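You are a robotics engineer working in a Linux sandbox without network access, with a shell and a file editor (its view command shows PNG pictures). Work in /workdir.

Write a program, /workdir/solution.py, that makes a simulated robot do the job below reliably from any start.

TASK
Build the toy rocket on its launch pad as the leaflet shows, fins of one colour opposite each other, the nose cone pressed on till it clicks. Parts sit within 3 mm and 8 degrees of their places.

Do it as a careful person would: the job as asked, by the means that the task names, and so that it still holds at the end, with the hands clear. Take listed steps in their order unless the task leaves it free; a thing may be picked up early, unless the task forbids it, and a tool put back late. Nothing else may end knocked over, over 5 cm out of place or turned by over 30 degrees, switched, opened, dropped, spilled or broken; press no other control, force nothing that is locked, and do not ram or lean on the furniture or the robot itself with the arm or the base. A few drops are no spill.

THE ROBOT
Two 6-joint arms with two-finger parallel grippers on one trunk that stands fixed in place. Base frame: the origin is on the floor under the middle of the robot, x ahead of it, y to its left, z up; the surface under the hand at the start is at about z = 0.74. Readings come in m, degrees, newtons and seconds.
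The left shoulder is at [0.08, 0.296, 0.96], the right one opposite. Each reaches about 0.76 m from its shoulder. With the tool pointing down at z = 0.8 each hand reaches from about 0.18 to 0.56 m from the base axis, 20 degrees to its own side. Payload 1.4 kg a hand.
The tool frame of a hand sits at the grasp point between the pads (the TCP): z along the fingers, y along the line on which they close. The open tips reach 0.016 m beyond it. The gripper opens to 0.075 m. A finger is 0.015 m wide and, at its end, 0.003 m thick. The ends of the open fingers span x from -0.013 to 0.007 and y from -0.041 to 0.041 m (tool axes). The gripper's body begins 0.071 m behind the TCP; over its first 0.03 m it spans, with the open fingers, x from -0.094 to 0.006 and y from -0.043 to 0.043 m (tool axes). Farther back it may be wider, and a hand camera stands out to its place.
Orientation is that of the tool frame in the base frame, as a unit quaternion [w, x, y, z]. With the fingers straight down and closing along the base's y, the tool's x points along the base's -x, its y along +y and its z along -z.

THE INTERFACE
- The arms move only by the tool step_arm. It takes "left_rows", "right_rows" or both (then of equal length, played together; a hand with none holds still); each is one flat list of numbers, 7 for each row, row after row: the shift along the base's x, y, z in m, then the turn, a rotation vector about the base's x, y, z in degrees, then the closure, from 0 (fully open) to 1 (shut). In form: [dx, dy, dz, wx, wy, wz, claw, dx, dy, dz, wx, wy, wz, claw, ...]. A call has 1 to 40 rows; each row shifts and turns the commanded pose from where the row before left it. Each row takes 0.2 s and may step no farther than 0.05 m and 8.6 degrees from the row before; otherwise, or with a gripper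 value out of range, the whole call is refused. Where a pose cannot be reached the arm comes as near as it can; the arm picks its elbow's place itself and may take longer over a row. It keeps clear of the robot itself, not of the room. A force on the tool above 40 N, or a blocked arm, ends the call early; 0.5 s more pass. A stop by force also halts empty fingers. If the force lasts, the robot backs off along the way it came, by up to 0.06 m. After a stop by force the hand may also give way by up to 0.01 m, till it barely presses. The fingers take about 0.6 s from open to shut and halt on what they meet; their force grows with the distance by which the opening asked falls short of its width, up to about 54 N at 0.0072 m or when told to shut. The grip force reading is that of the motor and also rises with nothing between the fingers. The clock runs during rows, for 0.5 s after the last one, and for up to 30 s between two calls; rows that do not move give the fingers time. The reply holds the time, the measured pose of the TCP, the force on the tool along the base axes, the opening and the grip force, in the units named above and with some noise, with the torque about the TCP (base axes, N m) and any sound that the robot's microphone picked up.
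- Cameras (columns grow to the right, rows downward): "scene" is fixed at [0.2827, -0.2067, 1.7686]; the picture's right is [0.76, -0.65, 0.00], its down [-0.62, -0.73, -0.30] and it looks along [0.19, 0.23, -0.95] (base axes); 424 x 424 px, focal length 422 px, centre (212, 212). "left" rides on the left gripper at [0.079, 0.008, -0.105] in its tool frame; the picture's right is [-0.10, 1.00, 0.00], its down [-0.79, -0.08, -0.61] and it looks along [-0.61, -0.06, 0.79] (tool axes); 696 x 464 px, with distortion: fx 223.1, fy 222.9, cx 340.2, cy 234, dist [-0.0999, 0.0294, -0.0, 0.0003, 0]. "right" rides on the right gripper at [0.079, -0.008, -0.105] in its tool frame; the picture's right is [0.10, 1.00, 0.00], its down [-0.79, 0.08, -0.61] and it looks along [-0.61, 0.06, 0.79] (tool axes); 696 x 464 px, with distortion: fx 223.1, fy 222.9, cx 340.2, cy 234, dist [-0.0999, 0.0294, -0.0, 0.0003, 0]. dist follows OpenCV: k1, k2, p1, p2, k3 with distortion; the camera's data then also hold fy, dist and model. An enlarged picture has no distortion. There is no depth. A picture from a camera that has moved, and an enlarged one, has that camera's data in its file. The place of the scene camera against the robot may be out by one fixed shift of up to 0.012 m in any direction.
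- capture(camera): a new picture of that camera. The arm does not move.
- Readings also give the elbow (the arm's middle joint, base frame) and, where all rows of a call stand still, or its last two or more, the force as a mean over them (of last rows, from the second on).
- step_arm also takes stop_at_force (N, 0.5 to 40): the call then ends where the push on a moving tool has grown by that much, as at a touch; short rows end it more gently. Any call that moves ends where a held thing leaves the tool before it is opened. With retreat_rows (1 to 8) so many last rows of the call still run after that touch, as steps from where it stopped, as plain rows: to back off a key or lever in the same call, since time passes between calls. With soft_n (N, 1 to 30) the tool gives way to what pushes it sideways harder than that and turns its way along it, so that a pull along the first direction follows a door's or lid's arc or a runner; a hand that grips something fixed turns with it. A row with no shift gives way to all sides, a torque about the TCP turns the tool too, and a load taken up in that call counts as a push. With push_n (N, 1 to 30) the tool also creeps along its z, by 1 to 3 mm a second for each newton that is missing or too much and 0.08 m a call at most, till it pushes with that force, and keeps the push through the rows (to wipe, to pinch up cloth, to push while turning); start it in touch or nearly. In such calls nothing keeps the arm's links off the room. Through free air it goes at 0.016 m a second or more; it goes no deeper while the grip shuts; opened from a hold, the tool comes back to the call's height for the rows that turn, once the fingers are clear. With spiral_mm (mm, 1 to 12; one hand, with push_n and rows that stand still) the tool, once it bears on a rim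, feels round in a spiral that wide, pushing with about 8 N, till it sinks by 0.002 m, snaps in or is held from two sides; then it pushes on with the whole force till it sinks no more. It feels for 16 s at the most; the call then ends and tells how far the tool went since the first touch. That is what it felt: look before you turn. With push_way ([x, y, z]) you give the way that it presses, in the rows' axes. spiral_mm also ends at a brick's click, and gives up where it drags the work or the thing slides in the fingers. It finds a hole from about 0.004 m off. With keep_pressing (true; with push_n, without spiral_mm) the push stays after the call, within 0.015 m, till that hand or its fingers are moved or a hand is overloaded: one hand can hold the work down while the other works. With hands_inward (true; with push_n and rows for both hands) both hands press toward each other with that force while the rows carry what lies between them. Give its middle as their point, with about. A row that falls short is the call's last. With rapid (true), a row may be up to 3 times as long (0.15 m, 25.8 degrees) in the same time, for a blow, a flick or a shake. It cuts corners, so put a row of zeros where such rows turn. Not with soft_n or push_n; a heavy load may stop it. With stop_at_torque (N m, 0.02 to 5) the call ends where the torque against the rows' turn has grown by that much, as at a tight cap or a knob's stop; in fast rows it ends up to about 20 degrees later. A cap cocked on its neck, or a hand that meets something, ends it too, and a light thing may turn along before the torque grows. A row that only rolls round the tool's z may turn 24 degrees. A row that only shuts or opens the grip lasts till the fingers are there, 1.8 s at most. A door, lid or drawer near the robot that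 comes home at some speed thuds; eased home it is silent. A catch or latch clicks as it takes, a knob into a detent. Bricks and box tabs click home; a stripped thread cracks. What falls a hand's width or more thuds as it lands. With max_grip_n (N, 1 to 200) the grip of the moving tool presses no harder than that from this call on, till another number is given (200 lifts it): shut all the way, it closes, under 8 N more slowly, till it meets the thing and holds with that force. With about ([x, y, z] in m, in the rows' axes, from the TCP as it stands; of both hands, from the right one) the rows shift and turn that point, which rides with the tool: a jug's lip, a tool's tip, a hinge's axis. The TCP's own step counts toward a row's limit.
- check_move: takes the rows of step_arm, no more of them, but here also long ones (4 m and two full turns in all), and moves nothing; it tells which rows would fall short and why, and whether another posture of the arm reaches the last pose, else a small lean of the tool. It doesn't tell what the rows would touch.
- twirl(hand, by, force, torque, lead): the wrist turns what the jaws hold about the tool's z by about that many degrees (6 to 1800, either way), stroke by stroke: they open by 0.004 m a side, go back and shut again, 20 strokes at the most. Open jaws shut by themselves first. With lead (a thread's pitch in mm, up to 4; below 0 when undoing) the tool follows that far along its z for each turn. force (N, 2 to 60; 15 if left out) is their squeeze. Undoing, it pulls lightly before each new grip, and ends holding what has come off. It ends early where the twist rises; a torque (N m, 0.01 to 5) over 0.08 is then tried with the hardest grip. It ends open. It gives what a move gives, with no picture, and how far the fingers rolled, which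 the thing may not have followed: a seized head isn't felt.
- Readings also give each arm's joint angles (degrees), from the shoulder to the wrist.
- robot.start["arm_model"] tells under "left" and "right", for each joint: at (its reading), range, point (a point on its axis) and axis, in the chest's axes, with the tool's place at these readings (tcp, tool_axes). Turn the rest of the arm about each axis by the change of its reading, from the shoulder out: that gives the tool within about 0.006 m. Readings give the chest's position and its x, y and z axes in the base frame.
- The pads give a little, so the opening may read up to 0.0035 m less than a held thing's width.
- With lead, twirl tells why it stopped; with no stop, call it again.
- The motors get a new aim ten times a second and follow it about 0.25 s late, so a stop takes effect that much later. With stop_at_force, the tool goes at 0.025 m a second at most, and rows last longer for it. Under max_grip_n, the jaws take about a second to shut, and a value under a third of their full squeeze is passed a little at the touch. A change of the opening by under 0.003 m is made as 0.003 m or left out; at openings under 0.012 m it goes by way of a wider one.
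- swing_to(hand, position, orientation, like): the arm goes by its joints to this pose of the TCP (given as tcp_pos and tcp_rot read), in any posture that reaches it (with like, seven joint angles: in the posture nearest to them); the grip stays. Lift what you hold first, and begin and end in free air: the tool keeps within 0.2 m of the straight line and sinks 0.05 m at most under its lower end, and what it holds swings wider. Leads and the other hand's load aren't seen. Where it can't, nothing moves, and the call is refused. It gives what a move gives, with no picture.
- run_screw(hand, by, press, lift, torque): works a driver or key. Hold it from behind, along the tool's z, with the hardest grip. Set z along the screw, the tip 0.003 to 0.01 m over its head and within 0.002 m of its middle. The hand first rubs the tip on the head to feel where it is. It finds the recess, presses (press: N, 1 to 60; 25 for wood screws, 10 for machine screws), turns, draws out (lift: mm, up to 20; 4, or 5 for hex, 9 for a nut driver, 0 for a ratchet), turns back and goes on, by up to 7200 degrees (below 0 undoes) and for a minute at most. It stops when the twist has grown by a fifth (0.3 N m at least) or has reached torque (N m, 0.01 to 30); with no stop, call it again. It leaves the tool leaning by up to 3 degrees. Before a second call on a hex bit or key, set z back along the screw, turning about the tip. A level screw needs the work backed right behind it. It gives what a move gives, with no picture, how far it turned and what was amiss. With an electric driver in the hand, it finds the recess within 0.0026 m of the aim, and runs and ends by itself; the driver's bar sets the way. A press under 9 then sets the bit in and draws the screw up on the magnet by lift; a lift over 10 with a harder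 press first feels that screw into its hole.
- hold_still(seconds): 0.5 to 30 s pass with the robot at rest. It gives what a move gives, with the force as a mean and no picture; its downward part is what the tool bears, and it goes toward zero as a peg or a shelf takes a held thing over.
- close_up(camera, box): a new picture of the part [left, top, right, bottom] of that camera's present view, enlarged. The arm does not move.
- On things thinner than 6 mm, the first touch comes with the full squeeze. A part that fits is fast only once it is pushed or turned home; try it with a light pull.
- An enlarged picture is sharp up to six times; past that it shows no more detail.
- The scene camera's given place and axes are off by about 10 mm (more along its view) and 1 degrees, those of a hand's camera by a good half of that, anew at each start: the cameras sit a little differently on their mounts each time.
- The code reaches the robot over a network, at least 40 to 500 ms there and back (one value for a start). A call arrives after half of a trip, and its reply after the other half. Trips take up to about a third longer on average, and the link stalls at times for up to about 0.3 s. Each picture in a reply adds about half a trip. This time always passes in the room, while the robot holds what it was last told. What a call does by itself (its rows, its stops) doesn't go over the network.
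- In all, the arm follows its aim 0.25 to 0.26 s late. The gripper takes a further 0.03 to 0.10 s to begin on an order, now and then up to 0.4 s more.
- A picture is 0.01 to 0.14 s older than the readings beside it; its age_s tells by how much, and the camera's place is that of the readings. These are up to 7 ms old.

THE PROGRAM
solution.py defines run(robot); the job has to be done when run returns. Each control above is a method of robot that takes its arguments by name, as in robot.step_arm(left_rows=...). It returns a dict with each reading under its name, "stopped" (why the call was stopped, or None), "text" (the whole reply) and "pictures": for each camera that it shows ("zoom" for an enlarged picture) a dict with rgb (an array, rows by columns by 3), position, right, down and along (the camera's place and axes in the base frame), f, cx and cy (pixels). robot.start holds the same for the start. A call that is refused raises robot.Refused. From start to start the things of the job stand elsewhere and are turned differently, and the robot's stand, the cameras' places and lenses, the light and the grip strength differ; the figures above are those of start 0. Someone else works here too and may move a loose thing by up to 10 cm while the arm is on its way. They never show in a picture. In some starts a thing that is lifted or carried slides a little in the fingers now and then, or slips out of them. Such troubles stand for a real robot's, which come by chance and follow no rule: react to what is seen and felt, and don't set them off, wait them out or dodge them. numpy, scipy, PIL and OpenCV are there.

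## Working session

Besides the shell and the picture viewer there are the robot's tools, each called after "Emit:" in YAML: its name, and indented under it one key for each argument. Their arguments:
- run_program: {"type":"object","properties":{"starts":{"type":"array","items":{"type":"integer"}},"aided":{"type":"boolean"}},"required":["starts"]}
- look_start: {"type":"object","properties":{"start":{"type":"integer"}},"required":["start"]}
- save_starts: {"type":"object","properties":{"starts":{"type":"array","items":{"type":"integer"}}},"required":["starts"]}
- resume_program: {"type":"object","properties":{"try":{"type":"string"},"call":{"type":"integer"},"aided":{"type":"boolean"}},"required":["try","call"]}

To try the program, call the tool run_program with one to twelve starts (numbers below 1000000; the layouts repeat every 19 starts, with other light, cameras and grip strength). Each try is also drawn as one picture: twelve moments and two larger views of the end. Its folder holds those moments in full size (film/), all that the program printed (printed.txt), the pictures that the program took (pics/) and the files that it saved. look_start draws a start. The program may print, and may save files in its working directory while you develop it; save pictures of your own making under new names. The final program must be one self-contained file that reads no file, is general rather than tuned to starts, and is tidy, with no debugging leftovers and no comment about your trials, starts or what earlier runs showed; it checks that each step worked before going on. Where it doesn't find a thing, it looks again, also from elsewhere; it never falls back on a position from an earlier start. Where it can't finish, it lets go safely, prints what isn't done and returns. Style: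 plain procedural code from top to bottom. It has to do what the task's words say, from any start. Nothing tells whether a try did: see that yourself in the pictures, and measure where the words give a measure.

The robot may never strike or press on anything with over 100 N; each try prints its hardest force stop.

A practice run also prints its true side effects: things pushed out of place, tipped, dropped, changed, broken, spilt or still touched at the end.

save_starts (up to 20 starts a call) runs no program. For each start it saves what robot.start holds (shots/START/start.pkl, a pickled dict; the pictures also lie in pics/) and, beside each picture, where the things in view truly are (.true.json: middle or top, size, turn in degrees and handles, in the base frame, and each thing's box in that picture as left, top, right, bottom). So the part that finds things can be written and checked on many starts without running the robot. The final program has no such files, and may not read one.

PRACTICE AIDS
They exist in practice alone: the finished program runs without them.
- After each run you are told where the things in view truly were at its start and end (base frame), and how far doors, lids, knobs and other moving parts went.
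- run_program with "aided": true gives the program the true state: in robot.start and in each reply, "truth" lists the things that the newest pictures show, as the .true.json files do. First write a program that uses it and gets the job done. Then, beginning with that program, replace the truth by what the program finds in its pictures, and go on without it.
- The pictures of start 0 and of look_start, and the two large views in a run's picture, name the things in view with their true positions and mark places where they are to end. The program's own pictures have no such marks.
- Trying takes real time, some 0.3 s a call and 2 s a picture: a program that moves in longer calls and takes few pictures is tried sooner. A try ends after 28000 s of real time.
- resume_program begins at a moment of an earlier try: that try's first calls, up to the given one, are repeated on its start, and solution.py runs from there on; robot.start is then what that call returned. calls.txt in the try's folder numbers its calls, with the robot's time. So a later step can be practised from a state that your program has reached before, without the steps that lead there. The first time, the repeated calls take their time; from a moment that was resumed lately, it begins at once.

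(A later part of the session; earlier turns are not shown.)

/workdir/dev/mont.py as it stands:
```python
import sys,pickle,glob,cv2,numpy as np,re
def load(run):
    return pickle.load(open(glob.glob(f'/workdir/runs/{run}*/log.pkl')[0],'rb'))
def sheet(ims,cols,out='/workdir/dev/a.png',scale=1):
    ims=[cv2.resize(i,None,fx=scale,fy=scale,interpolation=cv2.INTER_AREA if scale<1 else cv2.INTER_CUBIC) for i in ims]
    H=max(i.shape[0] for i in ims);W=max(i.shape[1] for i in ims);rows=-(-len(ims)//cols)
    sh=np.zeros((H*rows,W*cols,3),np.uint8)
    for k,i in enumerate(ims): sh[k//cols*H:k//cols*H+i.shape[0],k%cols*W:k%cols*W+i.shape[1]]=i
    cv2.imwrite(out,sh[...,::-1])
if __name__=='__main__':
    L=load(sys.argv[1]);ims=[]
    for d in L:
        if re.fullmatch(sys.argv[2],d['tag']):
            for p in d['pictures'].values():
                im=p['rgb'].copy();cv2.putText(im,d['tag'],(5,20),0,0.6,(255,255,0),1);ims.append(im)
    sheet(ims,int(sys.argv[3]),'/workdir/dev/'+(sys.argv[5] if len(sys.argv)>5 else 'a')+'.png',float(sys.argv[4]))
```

```bash
cd /workdir/dev && cat p7_fit.py p8_job.py
```

```text
from p6_grip import *


# ---------------------------------------------------------------- fitting one part to another

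def sight_joint(room, arm, base, point, extent, both=True):
    """Sees the held part and the part that it goes on in the same pictures, so that their offset is exact.
    The pictures show so many metres round the point, which is in the axes of that part."""
    thing, seat, views = room["things"][arm["holds"]], room["things"][base], []
    shape, seat["sightings"] = thing["shape"], []
    for eye in [other_arm(room, arm)] * both + [arm]:
        thing["T"] = held_pose(arm)
        view = photograph(eye, apply(seat["T"], point), extent)
        T, score = sight(room, view, base, seat["T"])
        if score < GOOD:
            raise Trouble("the %s is not where it was" % base)
        record(room, seat, view, T, score)
        views.append((view, inv(seat["T"]) @ view["T"]))
    for view, relative in views:
        view["T"] = seat["T"] @ relative
    views, hiders = [view for view, _ in views], hiders_of(room, arm["holds"])
    guess, fits = centred(arm, shape, held_pose(arm)), []
    for view in views:
        for T in (fit([view], shape, guess, (0.004, 2), hiders=hiders)[0], locate(view, shape, [guess], 0.011, (0.004, 2), hiders)[0]):
            fits.append(fit(views, shape, centred(arm, shape, T), (0.003, 1), (6, 5, 4, 3, 3), hiders, lenient=True))
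    T, score = max(fits, key=lambda f: f[1])
    for view in views: shown(view, shape, T, score, hiders)  # DEV
    T = nearest_alike(shape, T, held_pose(arm))
    note("  part", score, gap(held_pose(arm), T) / [MM, MM, MM, DEG, DEG, DEG], (inv(tool_pose(arm)) @ T)[:3, 3] * 1e3)  # DEV
    if score < 0.4:
        raise Trouble("the %s doesn't sit in the fingers as it did" % arm["holds"])
    thing["T"], arm["grip"] = T, inv(tool_pose(arm)) @ T


def watch_with_other_hand(room, arm, point):
    """Takes the free hand's camera to look at the point, as squarely across the working hand as it can."""
    helper = other_arm(room, arm)
    yaw = bearing(helper, point)
    set_jaws(helper, 0.02)
    look_from(room, helper, point, yaw + np.clip(wrapped(heading(tool_pose(arm)[:3, 1]) - yaw, 180), -25, 25), 45, 0.24)


def offset_from(arm, T):
    """Where the held thing is, in the axes of this pose."""
    return (inv(T) @ held_pose(arm))[:3, 3]


def off(arm, T):  # DEV
    return np.r_[offset_from(arm, T) * 1e3, turn_vector((inv(T) @ held_pose(arm))[:3, :3]) / DEG].round(2)  # DEV


def rate_of(arm, joint, T):
    """How the held thing moves, in the axes of this pose, for each radian of the joint."""
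    there = tool_pose(arm, arm["q"] + 0.01 * np.eye(6)[joint]) @ arm["grip"]
    return ((inv(T) @ there)[:3, 3] - offset_from(arm, T)) / 0.01


def trim_sideways(arm, mouth, aside):
    """Rolls the wrist, which moves the held thing sideways more finely than any other joint can."""
    wanted = arm["q"][5] + np.clip((aside - offset_from(arm, mouth)[1]) / rate_of(arm, 5, mouth)[1], -4 * DEG, 4 * DEG)
    for count in range(6):
        if abs(arm["q"][5] - wanted) < 0.25 * DEG:
            break
        arm["slack"][int(wanted > arm["q"][5]), 5] += 0.5 * (wanted - arm["q"][5]) * (count > 0)
        follow(arm, [np.r_[arm["q"][:5], wanted]], free=False)
    note("trim", count, "left", (arm["q"][5] - wanted) / DEG)  # DEV


def feel_in(arm, mouth, nudge):
    """Lowers the held thing on the mouth by the shoulder alone. While it bears there, the wrist
    slides it forward, so that its low side catches the edge and it sinks in."""
    height, rate, aims = offset_from(arm, mouth)[2], rate_of(arm, 1, mouth)[2], []
    for step in range(13):
        depth = np.interp(step, [0, 3, 8, 12], [0.001 - height, 0.002, 0.004, 0.008])
        aim = arm["q"] + arm["slack"].mean(0)
        aim[1] += np.ptp(arm["slack"][:, 1]) / 2 - (height + depth) / rate
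        aim[3] -= np.interp(step, [3, 8, 11], [0, nudge, 0]) * DEG
        aims.append(aim)
    q = arm["q"]  # DEV
    play(arm, aims + aims[-1:] * 3)
    note("felt", (arm["q"] - q) / DEG, arm["reply"][arm["side"] + "_ft_force"])  # DEV
    relax(arm)


def thread(room, arm, base, mouth, pitch, short, extent, nudge):
    """Starts the held part into a close fit that has no lead-in. The mouth is in the axes of the base
    part, its x towards the arm. The part comes down pitched and a little short of it."""
    seat, point = room["things"][base], mouth[:3, 3]
    travel(room, arm, carry_to(arm, seat["T"] @ mouth @ pose(ry(pitch), [0.008, 0, 0.018])))
    watch_with_other_hand(room, arm, apply(seat["T"], point))
    sight_joint(room, arm, base, point, extent)
    note("first seen", off(arm, seat["T"] @ mouth))  # DEV
    for aside in (0, 0, 0.4, -0.4, 0, 0.8, -0.8, 0):
        for _ in range(4):
            settle(arm, carry_to(arm, seat["T"] @ mouth @ pose(ry(pitch), [short - 0.001, 0, 0.003])), 0.001, 3)
            relax(arm)
            sight_joint(room, arm, base, point, extent)
            (x, y, z), rate = offset_from(arm, seat["T"] @ mouth), rate_of(arm, 1, seat["T"] @ mouth)
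            note("hover", off(arm, seat["T"] @ mouth), "lands", (x - z * rate[0] / rate[2]) * 1e3)  # DEV
            if abs(y) < 0.002 and 0.0008 < z < 0.005 and abs(x - z * rate[0] / rate[2] - short) < 0.00125:
                break
        trim_sideways(arm, seat["T"] @ mouth, aside * MM)
        feel_in(arm, seat["T"] @ mouth, nudge)
        sight_joint(room, arm, base, point, extent)
        x, y, z = offset_from(arm, seat["T"] @ mouth)
        note("DOWN", arm["holds"], aside, off(arm, seat["T"] @ mouth), arm["reply"][arm["side"] + "_ft_force"])  # DEV
        if z < -0.0015 and np.hypot(x, y) < 0.002:
            return
        glide(arm, shifted(tool_pose(arm), (0.009 - min(z, 0)) * UP), free=False)
    raise Trouble("the %s won't go onto the %s" % (arm["holds"], base))


def slide_down(room, arm, base, mouth, depths):
    """Guides the started part down by stages. Tells whether it has followed."""
    for depth in depths:
        goal = room["things"][base]["T"] @ mouth @ pose(p=-depth * UP)
        glide(arm, carry_to(arm, goal), 0.004, free=False)
        note("slide", depth, off(arm, goal), arm["reply"][arm["side"] + "_ft_force"])  # DEV
        if offset_from(arm, goal)[2] > 0.008:
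            return False
    return True


def bear_down(arm, force, rows=6):
    """Presses straight down, more and more up to this force. Tells whether there was a click."""
    start = arm["q"] + arm["slack"].mean(0)
    lead = pushing(arm, arm["q"], -UP * force)
    lead += np.ptp(arm["slack"], axis=0) / 2 * np.sign(lead) * ramp(np.abs(lead), 0, 2 * DEG)
    play(arm, [start + share * lead for share in eased(rows)] + [start + lead] * 2)
    note("bear", force, arm["reply"][arm["side"] + "_ft_force"], (arm["q"] + arm["slack"].mean(0) - start) / DEG)  # DEV
    return any(sound in arm["reply"]["text"] for sound in ("snap", "click"))
from p7_fit import *


# ---------------------------------------------------------------- the leaflet's steps

PAD_TOP, POST_TOP = 0.0142, 0.085  # over the pad's foot
FLANGE_TOP, RAIL_TOP, TUBE_SEAT, SPIGOT_TOP = 0.0035, 0.0497, 0.0505, 0.0655  # over the hub's foot
CONE_SEAT, TUBE_TOP = 0.0825, 0.094  # over the tube's foot
SLOT_RADIUS = 0.01645


def place_pad(room):
    """Sets the pad down where both hands can work on it."""
    pad, site = room["things"]["pad"], free_place(room, "pad", 0.056, (0.39, 0.04))
    if holding(room, "pad") or tilt(pad["T"]) > 3 or size(pad["T"][:2, 3] - site[:2]) > 0.025:
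        targets = spun_targets(upright(site))
        put_down(room, holding(room, "pad") or take(room, "pad", plan_grip(room, "pad", grips_for(room, "pad"), targets)), targets)
    if tilt(pad["T"]) > 4:
        raise Trouble("the pad doesn't stand level")


def destine(room, arm, base, place):
    """Takes note where on the base part the held part is to go."""
    room["things"][arm["holds"]].update(seat=(base, place), worker=arm)


def fasten(room, name):
    """Takes note that the part is in its seat."""
    thing = room["things"][name]
    base, place = thing["seat"]
    thing.update(on=(base, place), raised=room["things"][base]["raised"] + place[2, 3], sightings=[])
    carry_along(room)


def inspect(room, name):
    """How far a mounted part stands above its place. If neither hand's camera finds it there, it is not mounted."""
    thing = room["things"][name]
    worker = thing["worker"]
    for arm in (other_arm(room, worker), worker):
        if arm is worker or size(tool_pose(arm)[:3, 3] - middle_of(thing)) > 0.22:
            go_home(room, other_arm(room, arm))
            look_from(room, arm, middle_of(thing), bearing(arm, middle_of(thing)) + 35 * (arm is worker and is_fin(thing)), 45, 0.24)
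        proud = stands_proud(room, spot(room, arm, thing["on"][0], beside=name), name)
        if proud < np.inf:
            return proud
    thing.update(on=None, raised=0.0)
    raise Trouble("the %s is not in its place" % name)


def press_home(room, name, forces):
    """Checks that the mounted part is all the way down, and presses it there if it is not."""
    for _ in range(3):
        if inspect(room, name) < 0.0016:
            return
        _, arm, grip = plan_grip(room, name, grips_for(room, name))
        if arm is None:
            break
        close_on(room, arm, name, grip, 200)
        for force in forces:
            bear_down(arm, force)
        let_go(room, arm)
        room["things"][name]["worker"] = arm
    raise Trouble("the %s won't go all the way down" % name)


def slot_way(room):
    """The heading at which a slot faces the right arm."""
    return bearing(room["arms"][1], room["things"]["pad"]["T"][:3, 3]) + 180


def mount_hub(room):
    hub, pad = room["things"]["hub"], room["things"]["pad"]
    if not hub["on"]:
        arm, target = fetch(room, "hub", spun_targets(upright(apply(pad["T"], POST_TOP * UP), slot_way(room)), 90, lean=40))
        destine(room, arm, "pad", upright(PAD_TOP * UP))
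        travel(room, arm, carry_to(arm, shifted(target, 0.022 * UP)))
        mouth = upright(POST_TOP * UP, heading((inv(pad["T"]) @ target)[:3, 0]))
        for height in (0.005, 0.004):
            sight_joint(room, arm, "pad", 0.07 * UP, 0.19, both=False)
            settle(arm, carry_to(arm, pad["T"] @ shifted(mouth, height * UP)), 0.001)
        slide_down(room, arm, "pad", mouth, (0.012, 0.03, 0.05, POST_TOP - PAD_TOP + 0.002))
        if offset_from(arm, pad["T"] @ mouth)[2] > -0.02:
            raise Trouble("the hub won't go onto the post")
        fasten(room, "hub")
        let_go(room, arm)
    arm = hub["worker"]
    look_from(room, arm, middle_of(hub), bearing(arm, middle_of(hub)), 30, 0.22)
    view = spot(room, arm, "pad", beside="hub")
    T, score = sight(room, view, "hub", hub["T"])
    note("hub on pad", (inv(pad["T"]) @ T)[:3, 3] * 1e3)  # DEV
    if score < GOOD or size((inv(pad["T"]) @ T)[:3, 3] - PAD_TOP * UP) > 0.005:
        hub.update(on=None, raised=0.0)
        raise Trouble("the hub is not down on the pad")
    record(room, hub, view, T, score)


def see_slots(room, arm):
    """Looks how the hub is turned. Its quarters look alike but for the fins in them."""
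    hub = room["things"]["hub"]
    view, fins = spot(room, arm, "hub", 0.02), [rider for rider in riders_of(room, hub) if is_fin(rider)]
    shape = dict(hub["shape"], cargo=[(fin["shape"], fin["on"][1]) for fin in fins])
    scores = [fit([view], shape, hub["T"] @ pose(rz(90 * quarter)), (0.001, 1), (5, 4, 3), hiders_of(room, "hub")[:2])[1]
              + 0.03 * (quarter == 0) for quarter in range(4)]
    note("quarters", np.array(scores))  # DEV
    for fin in fins:
        fin["on"] = "hub", pose(rz(90 * np.argmax(scores))) @ fin["on"][1]
    carry_along(room)


def slot_angle(room, slot):
    """How far the hub has to turn for this slot to face the right arm."""
    return wrapped(slot_way(room) - heading(room["things"]["hub"]["T"][:3, 0]) - 90 * slot)


def slot_for(room, name):
    """The slot opposite the other fin of this colour, or else the free one that is nearest to hand."""
    things = room["things"]
    taken = {round(heading(fin["on"][1][:3, 0]) / 90) % 4: fin["shape"]["paint"] for fin in riders_of(room, things["hub"])}
    return min((slot for slot in range(4) if slot not in taken),
               key=lambda slot: (taken.get((slot + 2) % 4) != things[name]["shape"]["paint"], abs(slot_angle(room, slot))))


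def plan_turn(room, angle, arms):
    """The best way (cost, arm, grip, sweep) to turn the hub by its spigot through this angle, or half of it."""
    hub, best = room["things"]["hub"], (np.inf, None, None, 0)
    centre, level = hub["T"][:3, 3], turn_onto(hub["T"][:3, 2], UP) @ hub["T"][:3, :3]
    for arm in arms:
        for sweep in (angle, angle - 360 * np.sign(angle), angle / 2):
            for aside, lean in block((0, -20, 20), (13, 3), [0])[:, :2]:
                grip = pose(level.T @ hand_turn(bearing(arm, centre) + aside - sweep / 2, lean), [0, 0, SPIGOT_TOP + 0.004])
                cost = abs(sweep) / 90 + abs(aside) / 40 + (arm is room["arms"][0]) + (lean < 10) + 5 * (abs(sweep) < abs(angle))
                for share, back in ((0, 0), (0, 0.06), (0.5, 0), (1, 0), (1, 0.03)):
                    if cost < best[0]:
                        cost += strain(room, arm, turned(backed(hub["T"] @ grip, back), rz(share * sweep), centre), 0.056, rocket_parts(room))
                best = min(best, (cost, arm, grip, sweep), key=lambda b: b[0])
    note("turn hub", best[0], best[1] and best[1]["side"], best[3])  # DEV
    return best


def present_slot(room, name):
    """Turns the hub on the post till the slot for this fin faces the right arm."""
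    hub = room["things"]["hub"]
    for _ in range(4):
        angle = slot_angle(room, slot_for(room, name))
        if abs(angle) < 12:
            return
        _, arm, grip, sweep = plan_turn(room, angle, [arm for arm in room["arms"] if not arm["holds"]])
        if arm is None:
            break
        go_home(room, other_arm(room, arm))
        close_on(room, arm, "hub", grip, 20)
        start, centre, path = shifted(tool_pose(arm), 0.001 * UP), apply(hub["T"], SPIGOT_TOP * UP), [arm["q"]]
        for share in eased(int(abs(sweep) / 5) + 3):
            q = joints_for(arm, turned(start, rz(share * sweep), centre), path[-1])
            path.append(path[-1] if q is None or joint_room(arm, q) < 2 else q)
        follow(arm, path[1:], free=False)
        let_go(room, arm, 0.03)
        see_slots(room, arm)
    raise Trouble("the hub won't turn")


def mount_fin(room, name):
    arm = room["arms"][1]
    if name not in rocket_parts(room):
        present_slot(room, name)
        fetch_fin(room, name)
        place = upright(FLANGE_TOP * UP, 90 * slot_for(room, name)) @ pose(p=[SLOT_RADIUS, 0, 0])
        mouth = shifted(place, (RAIL_TOP - FLANGE_TOP) * UP)
        destine(room, arm, "hub", place)
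        thread(room, arm, "hub", mouth, -4, 0.001, 0.115, 3)
        slide_down(room, arm, "hub", mouth, (0.015, 0.027, 0.038, RAIL_TOP - FLANGE_TOP + 0.002))
        fasten(room, name)
        let_go(room, arm, 0.04)
    press_home(room, name, (5, 9))


def mount_tube(room):
    hub = room["things"]["hub"]
    if not room["things"]["tube"]["on"]:
        arm, target = fetch(room, "tube", spun_targets(upright(apply(hub["T"], SPIGOT_TOP * UP)), 10, lean=40))
        spin = pose(rz(heading(inv(arm["grip"])[:3, 1]) + 90))
        arm["grip"] = arm["grip"] @ spin
        mouth = upright(SPIGOT_TOP * UP, heading((inv(hub["T"]) @ target @ spin)[:3, 0]))
        destine(room, arm, "hub", upright(TUBE_SEAT * UP))
        thread(room, arm, "hub", mouth, 7, 0.0025, 0.16, 4)
        slide_down(room, arm, "hub", mouth, (0.007, SPIGOT_TOP - TUBE_SEAT + 0.004))
        fasten(room, "tube")
        let_go(room, arm, 0.04)
    press_home(room, "tube", (8, 16, 24))


def mount_cone(room):
    tube = room["things"]["tube"]
    arm, target = fetch(room, "cone", spun_targets(upright(apply(tube["T"], (TUBE_TOP - 0.005) * UP))))
    mouth = upright(TUBE_TOP * UP, heading((inv(tube["T"]) @ target)[:3, 0]))
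    destine(room, arm, "tube", upright(CONE_SEAT * UP))
    travel(room, arm, carry_to(arm, tube["T"] @ shifted(mouth, 0.02 * UP)))
    watch_with_other_hand(room, arm, apply(tube["T"], mouth[:3, 3]))
    sight_joint(room, arm, "tube", mouth[:3, 3], 0.17)
    note("first seen", off(arm, tube["T"] @ mouth))  # DEV
    for _ in range(5):
        for _ in range(4):
            settle(arm, carry_to(arm, tube["T"] @ shifted(mouth, 0.004 * UP)), 0.0008, 3)
            sight_joint(room, arm, "tube", mouth[:3, 3], 0.17)
            note("hover", off(arm, tube["T"] @ mouth))  # DEV
            if size(offset_from(arm, tube["T"] @ mouth)[:2]) < 0.002:
                break
        slide_down(room, arm, "tube", mouth, (0.006, 0.014))
        relax(arm)
        sight_joint(room, arm, "tube", mouth[:3, 3], 0.17)
        note("DOWN cone", off(arm, tube["T"] @ mouth))  # DEV
        if offset_from(arm, tube["T"] @ mouth)[2] < -0.005:
            fasten(room, "cone")
            return let_go(room, arm)
        glide(arm, shifted(tool_pose(arm), 0.012 * UP), free=False)
    raise Trouble("the cone won't go into the tube")


def press_cone(room):
    """Puts the cone in the tube and presses it from above, harder and harder till it clicks."""
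    if not room["things"]["cone"]["on"]:
        mount_cone(room)
    elif inspect(room, "cone") < 0.0008:
        return
    for _ in range(3):
        _, arm, grip = plan_grip(room, "cone", grips_for(room, "cone"))
        if arm is None:
            break
        close_on(room, arm, "cone", grip, 200)
        clicked = any(bear_down(arm, force) for force in (8, 14, 20, 26, 31, 35))
        let_go(room, arm)
        room["things"]["cone"]["worker"] = arm
        if inspect(room, "cone") < (0.0018 if clicked else 0.0008):
            return
    raise Trouble("the cone won't click")


# ---------------------------------------------------------------- the job

def free_hands(room):
    """After a trouble: lets go of mounted parts, lifts the others clear, and finds out whether they are still held.
    A part that was lost right over its seat may have dropped into it."""
    for arm in room["arms"]:
        name = arm["holds"]
        thing = room["things"].get(name)
        relax(arm)
        if name in rocket_parts(room)[1:]:
            let_go(room, arm)
        elif name and arm["width"] < 0.5 * width_between(thing["shape"], inv(arm["grip"])) + 0.0002:
            base, place = thing.get("seat", ("pad", pose(p=[1, 0, 0])))
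            over_seat = size(gap(held_pose(arm), room["things"][base]["T"] @ place)[:2]) < 0.012
            thing["T"], arm["holds"], arm["lift"] = None, None, 0.0
            if over_seat:
                fasten(room, name)
        near = clearance(room, arm, arm["q"], load=load_of(room, arm)) < 0.02
        if near and tool_line(arm, arm["q"], shifted(tool_pose(arm), 0.05 * UP)):
            glide(arm, shifted(tool_pose(arm), 0.05 * UP), 0.007, free=False)
        elif near:
            back_off(arm, 0.05)
        if arm["holds"]:
            see_held(room, arm)
        else:
            set_jaws(arm, 0.075 if not near else max(arm["width"], 0.022))


def look_again(room):
    free_hands(room)
    survey(room)
    hub, arm = room["things"]["hub"], room["arms"][1]
    if hub["on"]:
        find_fins(room)
        go_home(room, room["arms"][0])
        look_from(room, arm, middle_of(hub), bearing(arm, middle_of(hub)), 25, 0.26)
        see_slots(room, arm)


def attempt(room, step, *arguments):
    """Tries the step a few times, and looks at everything anew in between. Tells whether it is done."""
    for count in range(7):
        room["doubt"] = max(0, count - 1)
        try:
            if count:
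                look_again(room)
            step(room, *arguments)
            return True
        except (Trouble, room["arms"][0]["robot"].Refused) as trouble:
            print("Trouble:", trouble)
            note("TROUBLE", trouble)  # DEV
    return False


def clear_hands(room):
    """Sets down whatever is still held and takes the hands away."""
    for arm in room["arms"]:
        if arm["holds"] in rocket_parts(room)[1:]:
            let_go(room, arm)
        elif arm["holds"]:
            put_down(room, arm, handy_targets(room, arm["holds"]))
    for arm in sorted(room["arms"], key=lambda arm: -tool_pose(arm)[2, 3]):
        go_home(room, arm)


def run(robot):
    room = new_room(robot)
    steps = [("finding the parts", survey), ("setting the pad down", place_pad), ("the hub", mount_hub), ("finding the fins", find_fins),
             *(("the " + name, mount_fin, name) for name in FINS), ("the body tube", mount_tube), ("the nose cone", press_cone)]
    room, steps = resumed(robot, room, steps)  # DEV
    while steps and attempt(room, *steps[0][1:]):
        steps.pop(0)
        checkpoint(room, str(10 - len(steps)))  # DEV
    attempt(room, clear_hands)
    print("Not done: " + ", ".join(step[0] for step in steps) if steps else "The rocket is built.")
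```

```bash
cd /workdir/dev && cat dbg.py b.sh s.sh l.sh v.py o2.py ed.py build.py
```

```text
import pickle, time, os, traceback
np.set_printoptions(precision=3,suppress=True,linewidth=220)
DBG=dict(n=0,calls=0,truth={},t0=time.time(),views=[],room=None,clock=0)
def note(*a):
    with open('out.txt','a') as f: f.write('[%d|%d] '%(DBG['calls'],DBG['n'])+' '.join(('%.3g'%x if isinstance(x,float) else str(np.round(x,3 if np.abs(x).max()<1.2 else 1)) if isinstance(x,np.ndarray) and x.size else str(x)) for x in a)+'\n')
class Spy:
    Refused=None
    def __init__(s,r):
        s.r=r;s.start=r.start;s.Refused=r.Refused;s.take(r.start)
    def take(s,r):
        for t in r.get('truth') or []:
            DBG['truth'].setdefault(t['name'],[]).append((DBG['calls'],t))
    def __getattr__(s,k):
        def f(**kw):
            r=getattr(s.r,k)(**kw);DBG['calls']+=1;s.take(r)
            extra=[l for l in r['text'].split('\n') if not l.startswith(('left_','right_','clock','chest')) and 'times; it has' not in l and 'joints allow' not in l and 'head pan' not in l]
            if extra or r.get('stopped'):note('  >>',k,{a:b for a,b in kw.items() if 'rows' not in a},r.get('stopped'),extra)
            if k=='close_up':DBG['pic']=r['pictures']['zoom']
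            return r
        return f
def _draw(v,m,T,img,hiders=(),col=None):
    e=seen_edges(v,m,T,hiders)
    if len(e['points']):
        uv,n=in_picture(v,e,T)
        for (x,y),p,r in zip(uv.clip(-99,999),e['paints'],e['rim']): cv2.circle(img,(int(x*16),int(y*16)),14,col or ((255,255,255) if p else (255,0,255) if r else (0,255,255)),-1,cv2.LINE_AA,4)
_photograph=photograph
def photograph(arm,*a,**k):
    v=_photograph(arm,*a,**k);DBG['n']+=1;v['n']=DBG['n'];v['raw']=DBG['pic']['rgb'];v['drawn']=v['raw'].copy()
    os.makedirs('v',exist_ok=True);cv2.imwrite('v/%03d.jpg'%v['n'],v['raw'][...,::-1],[1,92])
    DBG['views'].append(dict(n=v['n'],call=DBG['calls'],side=arm['side'],f=v['f'],c=v['c'],T=v['T'],q=v['q'],tool=tool_pose(arm),width=arm['width'],fits=[]))
    return v
def shown(v,shape,T,score,hiders=()):
    _draw(v,shape,T,v['drawn'],hiders);v['k']=v.get('k',0)+1
    cv2.putText(v['drawn'],'%d %s %.2f'%(v['n'],shape['sign'],score),(5,24*v['k']),0,.75,(255,255,0),2)
    cv2.imwrite('v/%03d.jpg'%v['n'],v['drawn'][...,::-1],[1,92])
    DBG['views'][v['n']-1]['fits'].append((shape['sign'],shape['reach'],v['T'].copy(),T,score))
_play=play
def play(arm,aims,**k):
    _play(arm,aims,**k);r=arm['reply'];h=arm['side']
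    DBG.setdefault('plays',[]).append(dict(call=DBG['calls'],side=h,aim=arm['aim'].copy(),q=arm['q'].copy(),w=np.r_[r.get(h+'_mean force',r[h+'_ft_force']),r[h+'_wrist_torque']],J=chain(arm,arm['q'])[1],holds=arm['holds'],clock=r['clock']))
    return r
NAMES={'pad':'launch pad','hub':'fin hub','tube':'rocket body tube','cone':'nose cone','holder':'fin holder'}
def versus(room):
    for n,t in room['things'].items():
        if t['T'] is None: note('   ',n,'not found');continue
        L=DBG['truth'].get(NAMES.get(n,n.split()[-2:][0]+' rocket fin'))
        c=middle_of(t)
        if not L: note('   ',n,c,tilt(t['T']));continue
        tr=min((x for k,x in L if k==L[-1][0]),key=lambda x:size(c-x['centre']))
        note('   ',n,c,'err',(c-tr['centre'])*1e3,'tilt',tilt(t['T']),tr['tilt'],'yaw',heading(t['T'][:3,0]),tr['yaw'],'n',len(t['sightings']))
    for a in room['arms']:note('   ',a['side'],a['errors'][:6]/DEG,a['errors'][6:9]*1e3,a['errors'][9:]/DEG,'slack',a['slack'].ravel()/DEG)
    note('    floor',room['floor']*1e3-700,'far',room['far'],'cpu',time.process_time())
def checkpoint(room,tag):
    r=dict(room);r['wide']=[];robot=room['arms'][0]['robot']
    keep=[(a['reply'],a['lens']) for a in room['arms']]
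    for a in room['arms']:
        a['robot']=None;a['reply']={k:v for k,v in a['reply'].items() if k!='pictures'}
    pickle.dump((r,DBG['calls'],DBG['n']),open('ck_%s.pkl'%tag,'wb'))
    for a in room['arms']:a['robot']=robot
    note('CHECKPOINT',tag,DBG['calls'])
def restore(robot,path):
    room,DBG['calls'],DBG['n0']=pickle.load(open('/workdir/runs/'+path,'rb'))
    for a in room['arms']:a['robot']=robot
    return room
_run=run
def run(robot):
    try:_run(Spy(robot))
    except Exception:note(traceback.format_exc());print(traceback.format_exc()[-600:])
    pickle.dump(dict(views=DBG['views'],truth=DBG['truth'],plays=DBG.get('plays')),open('dbg.pkl','wb'));note('END',time.time()-DBG['t0'],time.process_time())
RESUME=None
def resumed(robot,room,steps):
    return (room,steps) if not RESUME else (restore(robot,'%s/ck_%d.pkl'%RESUME),steps[RESUME[1]:])
cd /workdir/dev && python3 build.py p0_base.py p1_vision.py p2_arm.py p3_room.py p4_look.py p5_survey.py "$@" dbg.py && python3 -c "
import sys;sys.path.insert(0,'/workdir');import solution" && rm -rf /workdir/__pycache__
# usage: s.sh RUNPREFIX : summary of each start
for d in /workdir/runs/$1_start*; do echo "== ${d##*/}: $(grep -c CHECKPOINT $d/out.txt) steps, $(grep END $d/out.txt | cut -c1-40), downs $(grep DOWN $d/out.txt | awk '{printf "%s ", $3=="first"||$3=="second"?"f":substr($3,1,1)}')"; grep "TROUBLE\|Error\|out of reach" $d/out.txt | cut -c1-${W:-125} | head -${N:-9}; done
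# usage: l.sh RUN from to [grep -v pattern]
awk -F'[][|]' -v a=$2 -v b=$3 '$2>=a && $2<=b' /workdir/runs/$1/out.txt | grep -v "${4:-^$}" | sed 's/  */ /g; s/\[ /[/g' | cut -c1-${W:-150}
import sys,glob,cv2
sys.path.insert(0,'/workdir/dev')
from mont import sheet
d=sorted(glob.glob('/workdir/runs/%s*'%sys.argv[1]))[0];F=sorted(glob.glob(d+'/v/*.jpg'));N=[]
for a in sys.argv[4:]:
    if ':' in a:
        i,j=a.split(':');i=int(i);N+=F[i-(i>0):(int(j) if j else None)]
    else:N.append(F[int(a)-(int(a)>0)])
sheet([cv2.imread(f)[...,::-1] for f in N],int(sys.argv[2]),scale=float(sys.argv[3]))
import sys,glob,pickle
from p5_survey import *
from mont import sheet
np.set_printoptions(precision=2,suppress=True,linewidth=200)
def load(run,n):
    d=sorted(glob.glob('/workdir/runs/%s*'%run))[0];F=sorted(glob.glob(d+'/pics/*zoom*.png'));D=pickle.load(open(d+'/dbg.pkl','rb'))['views']
    v=D[n-1];im=cv2.imread(F[n-1-len(D)])[...,::-1]
    return dict(rgb=cv2.GaussianBlur(im.astype(np.float32),(0,0),0.8),raw=im.copy(),maps={},f=v['f'],c=v['c'],T=v['T'],tool=v['tool'],width=v['width'],fits=v['fits'])
def draw(v,m,T,hiders=(),img=None):
    img=v['raw'].copy() if img is None else img;e=seen_edges(v,m,T,hiders);uv,_=in_picture(v,e,T)
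    for (x,y),p in zip(uv.clip(-99,999),e['paints']): cv2.circle(img,(int(x*16),int(y*16)),14,(255,255,255) if p else (0,255,255),-1,cv2.LINE_AA,4)
    return img
def room_of(run,tag):
    return pickle.load(open(sorted(glob.glob('/workdir/runs/%s*'%run))[0]+'/ck_%s.pkl'%tag,'rb'))[0]
if __name__=='__main__':
    ims=[]
    for run,ck,n in (('014_start0','014_start0',56),('015','014_start0',16),('014_start9','014_start9',51),('014_start9','014_start9',52)):
        v=load(run,n);r=room_of(ck,'hub');h=r['things']['holder'];hid=[(t['shape'],t['T']) for k,t in r['things'].items() if 'fin' in k]
        T,s=locate(v,holder_shape(),[h['T']],0.014,(0.01,2),hid);T,s=fit([v],holder_shape(),T,(0.01,2),hiders=hid);print(s);ims.append(draw(v,holder_shape(),T,hid))
    sheet(ims,2,scale=1.2)
def sub(f,a,b,n=1):
    f='/workdir/dev/'+f;s=open(f).read();assert s.count(a)>=1,(f,a);open(f,'w').write(s.replace(a,b,n))
def cut(f,a,b,new):
    f='/workdir/dev/'+f;s=open(f).read();i=s.index(a);j=s.index(b,i+1) if b else len(s);open(f,'w').write(s[:i]+new+s[j:])
import sys,re
final='--final' in sys.argv
out=[]
for f in [a for a in sys.argv[1:] if not a.startswith('--')]:
    s=open('/workdir/dev/'+f).read()
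    s=re.sub(r'^from (p\d_\w+|dbg) import \*\n','',s,flags=re.M)
    if final: s=''.join(l for l in s.splitlines(True) if not l.rstrip().endswith('# DEV'))
    out.append(s.strip('\n')+'\n')
open('/workdir/solution.py','w').write('\n\n'.join(out))
```

```bash
cd /workdir/dev && N=12 sh s.sh 021; W=170 sh l.sh 021_start3 0 330 "search\|travel\|sight\|fingers" | sed -n 30,120p
```

```text
== 021_start1: 10 steps, [455|146] END 952 121, downs f f f f t c 
[360|119] TROUBLE the left arm was stopped in row 9 (left hand): the held thing left the tool; the commanded pose is now the 
== 021_start13: 8 steps, [346|119] END 825 106, downs f f f f 
[319|106] TROUBLE the tube doesn't sit in the fingers as it did
[322|107] TROUBLE the tube can't be seen in the fingers
[324|108] TROUBLE the tube can't be seen in the fingers
[326|109] TROUBLE the tube can't be seen in the fingers
[328|110] TROUBLE the tube can't be seen in the fingers
[330|111] TROUBLE the tube can't be seen in the fingers
[332|112] TROUBLE the tube can't be seen in the fingers
[334|113] TROUBLE the tube can't be seen in the fingers
[336|114] TROUBLE the tube can't be seen in the fingers
[338|115] TROUBLE the tube can't be seen in the fingers
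[340|116] TROUBLE the tube can't be seen in the fingers
[342|117] TROUBLE the tube can't be seen in the fingers
== 021_start15: 9 steps, [593|201] END 1.29e+03 203, downs f f f f f t 
[215|83] TROUBLE the hub won't turn
[474|160] TROUBLE the cone is not where it was
[494|167] TROUBLE the cone is not where it was
[515|174] TROUBLE the cone is not where it was
[535|181] TROUBLE the cone is not where it was
[555|188] TROUBLE the cone is not where it was
[573|194] TROUBLE the cone is not where it was
[592|201] TROUBLE the cone is not where it was
== 021_start16: 10 steps, [501|155] END 1.14e+03 157, downs f f f f f t c 
[113|56] TROUBLE the hub won't go onto the post
[427|138] TROUBLE the cone is not where it was
== 021_start3: 7 steps, [1700|515] END 4.6e+03 797, downs f f f f f f f f f f f f f f f f f f f f f f f f f f f f f f f f f f f f f f f f f f f f f f f f f f f 
[332|98] TROUBLE the hub won't turn
[518|154] TROUBLE the second blue fin won't go onto the hub
[694|209] TROUBLE the second blue fin won't go onto the hub
[925|280] TROUBLE the second blue fin won't go onto the hub
[1140|349] TROUBLE the second blue fin won't go onto the hub
[1400|428] TROUBLE the second blue fin won't go onto the hub
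[1687|515] TROUBLE the second blue fin won't go onto the hub
[1688|515]   >> step_arm {} None ['right hand out of reach, approached as far as the arm can: row 4 (row 4: the arm would mee
[1688|515] TROUBLE the right arm was at the end of its reach
[1690|515]   >> step_arm {} None ['left hand out of reach, approached as far as the arm can: row 1 (row 1: the arm would meet
[1690|515] TROUBLE the left arm was at the end of its reach
[1692|515]   >> step_arm {} None ['left hand out of reach, approached as far as the arm can: row 1 (row 1: the arm would meet
== 021_start9: 9 steps, [1211|370] END 2.53e+03 351, downs f f f f f f f f f f f f f f f f f f f f f f f f f t 
[72|41] TROUBLE the hub is not where it was
[216|79] TROUBLE the hub won't turn
[361|128] TROUBLE the second yellow fin won't go onto the hub
[505|177] TROUBLE the second yellow fin won't go onto the hub
[925|289] TROUBLE the cone can't be brought to its place
[1018|316] TROUBLE the cone can't be brought to its place
[1106|341] TROUBLE the cone can't be brought to its place
[1162|358] TROUBLE a place is out of the left arm's reach
[1180|365]   >> step_arm {} None ['left hand out of reach, approached as far as the arm can: row 22 (row 22: the arm would me
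[1180|365] TROUBLE the left arm was at the end of its reach
[1196|370]   >> step_arm {} None ['left hand out of reach, approached as far as the arm can: row 22 (row 22: the arm would me
[1196|370] TROUBLE the left arm was at the end of its reach
[105|48] slide 0.05 [0.8 -0.15 0.92 0.04 -0.37 -0.04] [0.3, -0.2, 0.9]
[106|48] slide 0.0728 [1.1 1.2 1.3 0. -0.2 0.2] [0.3, -1.2, 2.3]
[109|48] look from right 0
[111|49] hub on pad [-0.1 0.3 13.4]
[111|49] CHECKPOINT 3 111
[111|49] look from right 0
[113|50] fin first yellow fin [0.987 0.987 0.029 0.029]
[113|50] fin first blue fin [0.03 0.85 0.85]
[113|50] fin second yellow fin [0.968 0.063]
[113|50] fin second blue fin [0.616]
[113|50] CHECKPOINT 4 113
[113|50] plan first yellow fin 8.17 right [0.569 0.028 -0.822] [24.5 0. 32. ]
[116|51] proud first yellow fin 0.904 [0.097 0.26 -0.046 0.207 0.161 0.336]
[118|52] proud first yellow fin 0.868 [0.185 0.128 -0.061 -0.04 0.349 0.268]
[124|52] at grip first yellow fin [1.101 -0.378 1.093]
[126|52] width 3.2 of 4 31.6
[130|53] look from left 1.33
[133|55] part 0.685 [-0.9 -0.9 1.5 0.6 -0.6 -0.1] [-3.5 0.1 39.1]
[133|55] first seen [7.9 -0.2 22.2 -0.2 -2.9 0.1]
[140|57] part 0.869 [0.217 0.059 0.123 -0.339 0.016 -0.1 ] [-3.7 0. 39.1]
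[140|57] hover [-0.6 -1.4 3.9 0.3 -3.6 -0.1] lands 0.555
[141|57] trim 1 left 0.2
[142|57] felt [0. 1.2 0.1 -0.8 0. -0.1] [-1.6, -0.7, 0.6]
[145|59] part 0.844 [-0.007 -0.003 -0.039 0.145 -0.067 -0.031] [-3.7 0. 39.2]
[145|59] DOWN first yellow fin 0 [0.2 -0.1 -4.5 1.2 -3.8 1.2] [-0.3, -0.8, 0.5]
[146|59] slide 0.015 [0.4 0.3 -1.8 0.2 -0.3 0.1] [2.1, 2.5, -0.8]
[147|59] slide 0.027 [0.69 0.26 -0.72 0.06 -0.26 -0.07] [-0.3, -0.1, 1.6]
[148|59] slide 0.038 [0.59 -0.12 -0.18 -0.04 0.05 0.04] [-0.1, 0.6, 0.9]
[149|59] slide 0.0482 [0.1 0.5 2.1 0.1 0.1 -0.1] [0.0, -0.8, 3.5]
[153|60] proud first yellow fin 0.749 [0.13 -0.298 -0.118 -0.233 -0.356 -0.454]
[153|60] CHECKPOINT 5 153
[153|60] turn hub 3 left 180
[162|62] at grip hub [0.473 -0.534 -0.238]
[164|62] width 27.8 of 28.8 16
[169|63] quarters [0.861 0.529 0.501 0.506]
[169|63] plan second yellow fin 8.17 right [0.549 0.016 -0.836] [24.5 0. 32. ]
[173|64] proud second yellow fin 0.871 [-0.019 0.085 -0.179 0.005 0.145 0.165]
[176|65] proud second yellow fin 0.857 [0.072 0.038 -0.17 -0.049 0.415 0.119]
[182|65] at grip second yellow fin [2.4 0.7 1.5]
[184|65] width 3.5 of 4 29.5
[188|66] look from left 1.33
[191|68] part 0.706 [-0.699 -0.875 0.907 0.916 -0.593 -0.388] [-4.7 -0.1 39.9]
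[191|68] first seen [11.6 -0.9 20.3 0.3 -3.1 -0.7]
[197|70] part 0.874 [0.1 0.049 0.045 -0.249 0.103 -0.04 ] [-4.8 -0.1 39.9]
[197|70] hover [0.7 -0.7 2.5 0.4 -4. 0.3] lands 1.46
[199|70] trim 2 left 0.0834
[200|70] felt [0. 1.007 0.04 -0.969 0. 0.017] [-0.6, -0.5, 0.3]
[203|72] part 0.829 [0.049 0.066 0.15 -0.046 -0.011 0.052] [-4.9 -0.1 39.8]
[203|72] DOWN second yellow fin 0 [-0.1 -0.1 -3.6 1. -4. 1. ] [0.9, 1.0, -0.4]
[204|72] slide 0.015 [0.7 -0.5 -3.5 0.2 -0.3 0. ] [2.7, 3.0, -0.9]
[205|72] slide 0.027 [0.26 -0.87 0.27 0.11 -0.18 0.07] [-0.3, 0.5, 1.2]
[206|72] slide 0.038 [0.31 -0.72 -0.36 0.11 -0.22 0.07] [-0.3, 0.3, 1.2]
[207|72] slide 0.0482 [0.2 -0.7 2.5 0.1 -0.2 0.1] [-1.1, -0.7, 3.3]
[211|73] proud second yellow fin 0.72 [0.105 -0.652 -0.033 -0.727 -0.413 -0.08 ]
[211|73] CHECKPOINT 6 211
[211|73] turn hub 1.98 left -88.3
[218|75] at grip hub [0.153 -0.009 0.67 ]
[220|75] width 28.5 of 28.8 16.4
[225|76] quarters [0.78 0.282 0.75 0.282]
[225|76] plan first blue fin 7.85 right [0.555 0.015 -0.832] [24.5 0. 32. ]
[229|77] proud first blue fin 0.872 [0.004 0.144 -0.137 0.115 0.093 0.139]
[234|78] proud first blue fin 0.758 [0.057 0.11 -0.063 -0.039 0.159 0.199]
[240|78] at grip first blue fin [-0.3 -1.7 -1.2]
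[242|78] width 3.5 of 4 29.1
[246|79] look from left 1.33
[249|81] part 0.7 [-2.9 -2.9 2.4 0.5 -0.1 0.2] [-0. 0.1 40.8]
[249|81] first seen [12.4 1.1 20.7 -1.3 -2.8 -0.2]
[253|83] part 0.875 [0.237 0.285 -0.008 -0.162 -0.021 0.084] [-0.3 0.1 41. ]
[253|83] hover [-0.4 -0.2 2.9 0.1 -3.9 0.2] lands 0.516
[253|83] trim 0 left 0.209
[254|83] felt [0. 1.062 -0.187 -0.299 0. 0. ] [-0.2, -0.9, 0.9]
[257|85] part 0.862 [0.028 -0.007 -0.062 0.158 -0.174 -0.071] [-0.3 0.1 41. ]
[257|85] DOWN first blue fin 0 [0.3 -0.2 -4.5 0.2 -4.4 0.2] [-0.6, -0.8, -0.2]
[258|85] slide 0.015 [-0.2 -0. -4.1 0. -0.3 -0.1] [2.3, 1.9, -1.0]
[259|85] slide 0.027 [-0.16 -0.07 -0.05 0.05 -0. -0.1 ] [-0.2, -0.4, 0.7]
[260|85] slide 0.038 [-0.36 -0.03 0.17 0.08 0.1 0.05] [0.1, 0.6, 1.6]
[261|85] slide 0.0482 [-1.3 -0.3 2.5 0.1 0.4 -0. ] [-0.9, -1.3, 2.2]
[265|86] proud first blue fin 0.72 [0.237 -0.658 -0.011 -0.849 -0.384 0.002]
[265|86] CHECKPOINT 7 265
[265|86] turn hub 2.99 left -179
[273|88] at grip hub [-0.186 -0.27 -0.432]
[275|88] width 27.8 of 28.8 16.2
[280|89] quarters [0.719 0.346 0.757 0.363]
[280|89] turn hub 3 left -180
[295|91] at grip hub [-0.1 1.4 -1.4]
[297|91] width 28 of 28.8 16.2
[302|92] quarters [0.645 0.342 0.786 0.349]
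[302|92] turn hub 3 left -180
[311|94] at grip hub [-0.134 -0.728 -0.638]
[313|94] width 27.8 of 28.8 16.9
[318|95] quarters [0.75 0.35 0.768 0.364]
```

```bash
cd /workdir/dev && python3 v.py 021_start3 3 0.7 86 88 89 91 92 95
```

```text
(no output)
```

View /workdir/dev/a.png

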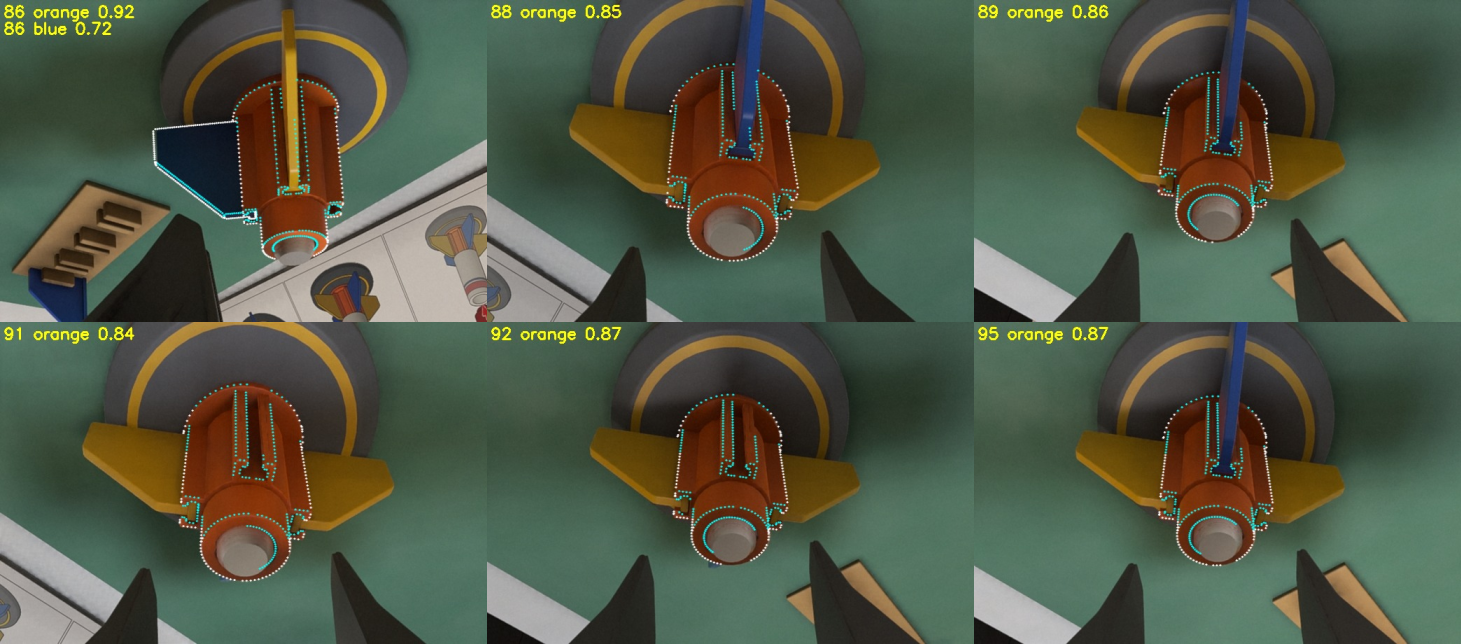

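```bash
cd /workdir/dev && W=150 sh l.sh 021_start9 130 720 "search\|travel\|sight\|fingers\|slide\|trim\|felt\|part \|hover\|err\|slack\|floor" | cut -c1-130 | awk 'NR<=110'
```

```text
[130|59] proud first yellow fin 0.908 [0.172 0.201 -0.097 0.014 0.347 0.373]
[132|59] at grip first yellow fin [-0.205 0.121 -0.475]
[134|59] width 3.4 of 4 29.8
[138|60] look from left 2.13
[141|62] first seen [12.1 2.6 19.8 0.1 -3. 0.4]
[151|66] DOWN first yellow fin 0 [0.5 0. -6. -0.2 -5.5 0.1] [0.5, 0.0, 0.9]
[159|67] proud first yellow fin 0.828 [0.602 0.774 0.696 -0.193 -0.42 0.285]
[159|67] CHECKPOINT 5 159
[159|67] turn hub 2.99 left -179
[166|69] at grip hub [-0.019 0.111 -0.551]
[168|69] width 28.1 of 28.8 17
[173|70] quarters [0.787 0.508 0.795 0.516]
[173|70] turn hub 3 left -180
[180|72] at grip hub [-0.312 0.734 -0.402]
[182|72] width 28 of 28.8 16.6
[187|73] quarters [0.571 0.521 0.857 0.526]
[187|73] turn hub 2.99 left -179
[194|75] at grip hub [0.098 -0.114 -0.852]
[196|75] width 28 of 28.8 16.5
[201|76] quarters [0.772 0.512 0.808 0.517]
[201|76] turn hub 3 left -180
[209|78] at grip hub [0.186 -0.96 -0.076]
[211|78] width 28 of 28.8 16.7
[216|79] quarters [0.519 0.532 0.861 0.531]
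[216|79] TROUBLE the hub won't turn
[232|87] look from right 0
[234|88] fin first blue fin [0.03 0.047 0.047]
[234|88] fin first blue fin [0.039 0.815 0.815]
[234|88] fin second yellow fin [0.97 0.043]
[234|88] fin second blue fin [0.69]
[234|88] look from right 0
[236|89] quarters [0.833 0.547 0.913 0.556]
[236|89] plan second yellow fin 8.17 right [0.572 -0.008 -0.82 ] [24.5 0. 32. ]
[239|90] proud second yellow fin 0.927 [0.203 0.247 0.35 0.278 -0.193 0.273]
[241|91] proud second yellow fin 0.899 [0.023 0.139 -0.217 0.099 0.274 0.161]
[247|91] at grip second yellow fin [-1.9 -1.2 -1.5]
[249|91] width 3.4 of 4 29.8
[253|92] look from left 1.33
[256|94] first seen [12.2 -0.5 15.5 -0.4 -3.5 0.4]
[266|98] DOWN second yellow fin 0 [-0.8 0.1 -0.7 -0.2 -3.5 0.4] [-0.8, -2.4, 2.4]
[277|102] DOWN second yellow fin 0 [-0.8 0.1 -0.6 -0.5 -3.8 -0.7] [-1.5, -0.8, 1.1]
[289|106] DOWN second yellow fin 0.4 [-1. 0.4 0.1 -0.2 -4. -0. ] [-0.6, -0.4, 2.3]
[300|110] DOWN second yellow fin -0.4 [-0.6 -0.3 -0.7 -0.8 -3.8 -1.5] [-1.2, -0.5, 2.5]
[321|116] DOWN second yellow fin 0 [-0.8 0.3 -0.6 -0.6 -3.7 -1.2] [-1.5, -0.5, 1.4]
[334|120] DOWN second yellow fin 0.8 [-1. 0.6 0.1 -0.6 -3.7 -0.8] [-0.6, -0.3, 2.2]
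[347|124] DOWN second yellow fin -0.8 [-0.9 -0.8 0.1 -1.7 -3.8 -2.8] [1.8, 1.6, 2.7]
[360|128] DOWN second yellow fin 0 [-0.7 0.2 -0.6 -1.2 -3.5 -1.6] [0.4, 0.9, 3.6]
[361|128] TROUBLE the second yellow fin won't go onto the hub
[379|137] look from right 0
[381|138] fin first blue fin [0.025 0.025]
[381|138] fin first blue fin [0.801 0.801]
[381|138] fin second blue fin [0.022]
[381|138] fin second blue fin [0.728]
[381|138] look from right 0
[383|139] quarters [0.929 0.556 0.769 0.532]
[385|139] look from left 1.33
[388|141] first seen [10.8 0.3 16. -0.2 -3.5 -0. ]
[398|145] DOWN second yellow fin 0 [-0.8 -0.2 -0.8 -0.2 -3.3 0.5] [-0.6, -1.6, 2.0]
[411|149] DOWN second yellow fin 0 [-0.8 0.2 -0.7 -0.7 -3.9 -0.9] [-0.1, -1.4, 1.9]
[424|153] DOWN second yellow fin 0.4 [-1. 0.6 0. -0.6 -3.8 -0.7] [-1.6, -1.7, 1.9]
[437|157] DOWN second yellow fin -0.4 [-0.6 -0.2 -0.8 -0.9 -3.9 -1.6] [-0.8, -0.9, 1.5]
[450|161] DOWN second yellow fin 0 [-0.8 0.3 -0.8 -0.6 -3.8 -0.9] [-0.5, -0.2, 2.1]
[464|165] DOWN second yellow fin 0.8 [-1.4 0.8 0.5 -0.8 -3.1 -1.4] [-2.7, -1.2, 2.3]
[491|173] DOWN second yellow fin -0.8 [-0.9 -0.4 0.1 -1.6 -4. -2.3] [-0.7, -0.7, 1.9]
[504|177] DOWN second yellow fin 0 [-1.2 0.3 -0.3 -1.5 -3.1 -1.8] [-1.1, -0.9, 1.5]
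[505|177] TROUBLE the second yellow fin won't go onto the hub
[523|186] look from right 0
[525|187] fin first blue fin [0.024 0.024]
[525|187] fin first blue fin [0.745 0.745]
[525|187] fin second blue fin [0.026]
[525|187] fin second blue fin [0.638]
[525|187] look from right 0
[527|188] quarters [0.9 0.537 0.768 0.512]
[529|188] look from left 1.33
[532|190] first seen [13.9 0.6 14. -0.4 -3.9 0.4]
[550|196] DOWN second yellow fin 0 [-0.8 0. -0.6 -0.2 -3.9 0.6] [-0.4, -0.8, 2.5]
[570|202] DOWN second yellow fin 0 [-0.8 0.2 -0.7 -0.8 -3.9 -0.5] [-1.7, -0.8, 1.6]
[583|206] DOWN second yellow fin 0.4 [-0.9 0.3 0.3 0.1 -4. 0.2] [-1.8, -0.4, 2.5]
[594|210] DOWN second yellow fin -0.4 [-0.9 -0.2 -0.7 -0.5 -3.6 -0.8] [-0.4, -1.1, 1.2]
[605|214] DOWN second yellow fin 0 [-0.9 -0.3 -0.1 -0.8 -4.1 -1.6] [-0.8, -0.5, 1.7]
[622|220] DOWN second yellow fin 0.8 [-0.8 0.6 -1.6 1. -3.9 2.2] [-2.4, -0.6, 2.3]
[627|221] proud second yellow fin 0.813 [-0.093 -0.369 -0.108 -0.199 -0.141 -0.488]
[627|221] CHECKPOINT 6 627
[627|221] turn hub 1.97 left -87.3
[644|223] at grip hub [-1.1 1.2 -0.8]
[646|223] width 28.3 of 28.8 16.9
[651|224] quarters [0.679 0.313 0.649 0.313]
[651|224] plan first blue fin 7.85 right [0.576 -0. -0.818] [24.5 0. 32. ]
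[655|225] proud first blue fin 0.898 [0.164 0.159 -0.017 0.16 0.078 0.088]
[658|226] proud first blue fin 0.823 [0.12 0.334 -0.101 0.419 0.158 0.22 ]
[664|226] at grip first blue fin [-3.6 -2.3 -1.4]
[666|226] width 3.4 of 4 32.5
[670|227] look from left 1.33
[673|229] first seen [10.4 -1. 21.4 -0. -3.4 -0.5]
[684|233] DOWN first blue fin 0 [0.3 0.2 -5.8 0.2 -4.4 0.4] [-0.6, -0.2, -0.5]
[691|234] proud first blue fin 0.822 [0.679 0.238 0.196 0.324 -1.022 0.046]
[691|234] CHECKPOINT 7 691
[691|234] turn hub 2.98 left -178
[699|236] at grip hub [0.281 0.931 -0.655]
[701|236] width 28 of 28.8 16.8
[706|237] quarters [0.617 0.353 0.576 0.379]
[706|237] plan second blue fin 7.85 right [0.553 -0.008 -0.833] [24.5 0. 32. ]
[710|238] proud second blue fin 0.934 [-0.076 -0.043 -0.31 -0.044 0.196 -0.063]
[714|239] proud second blue fin 0.869 [0.168 0.054 0.019 0.164 0.236 -0.078]
[720|239] at grip second blue fin [0.5 1.3 0.7]
```

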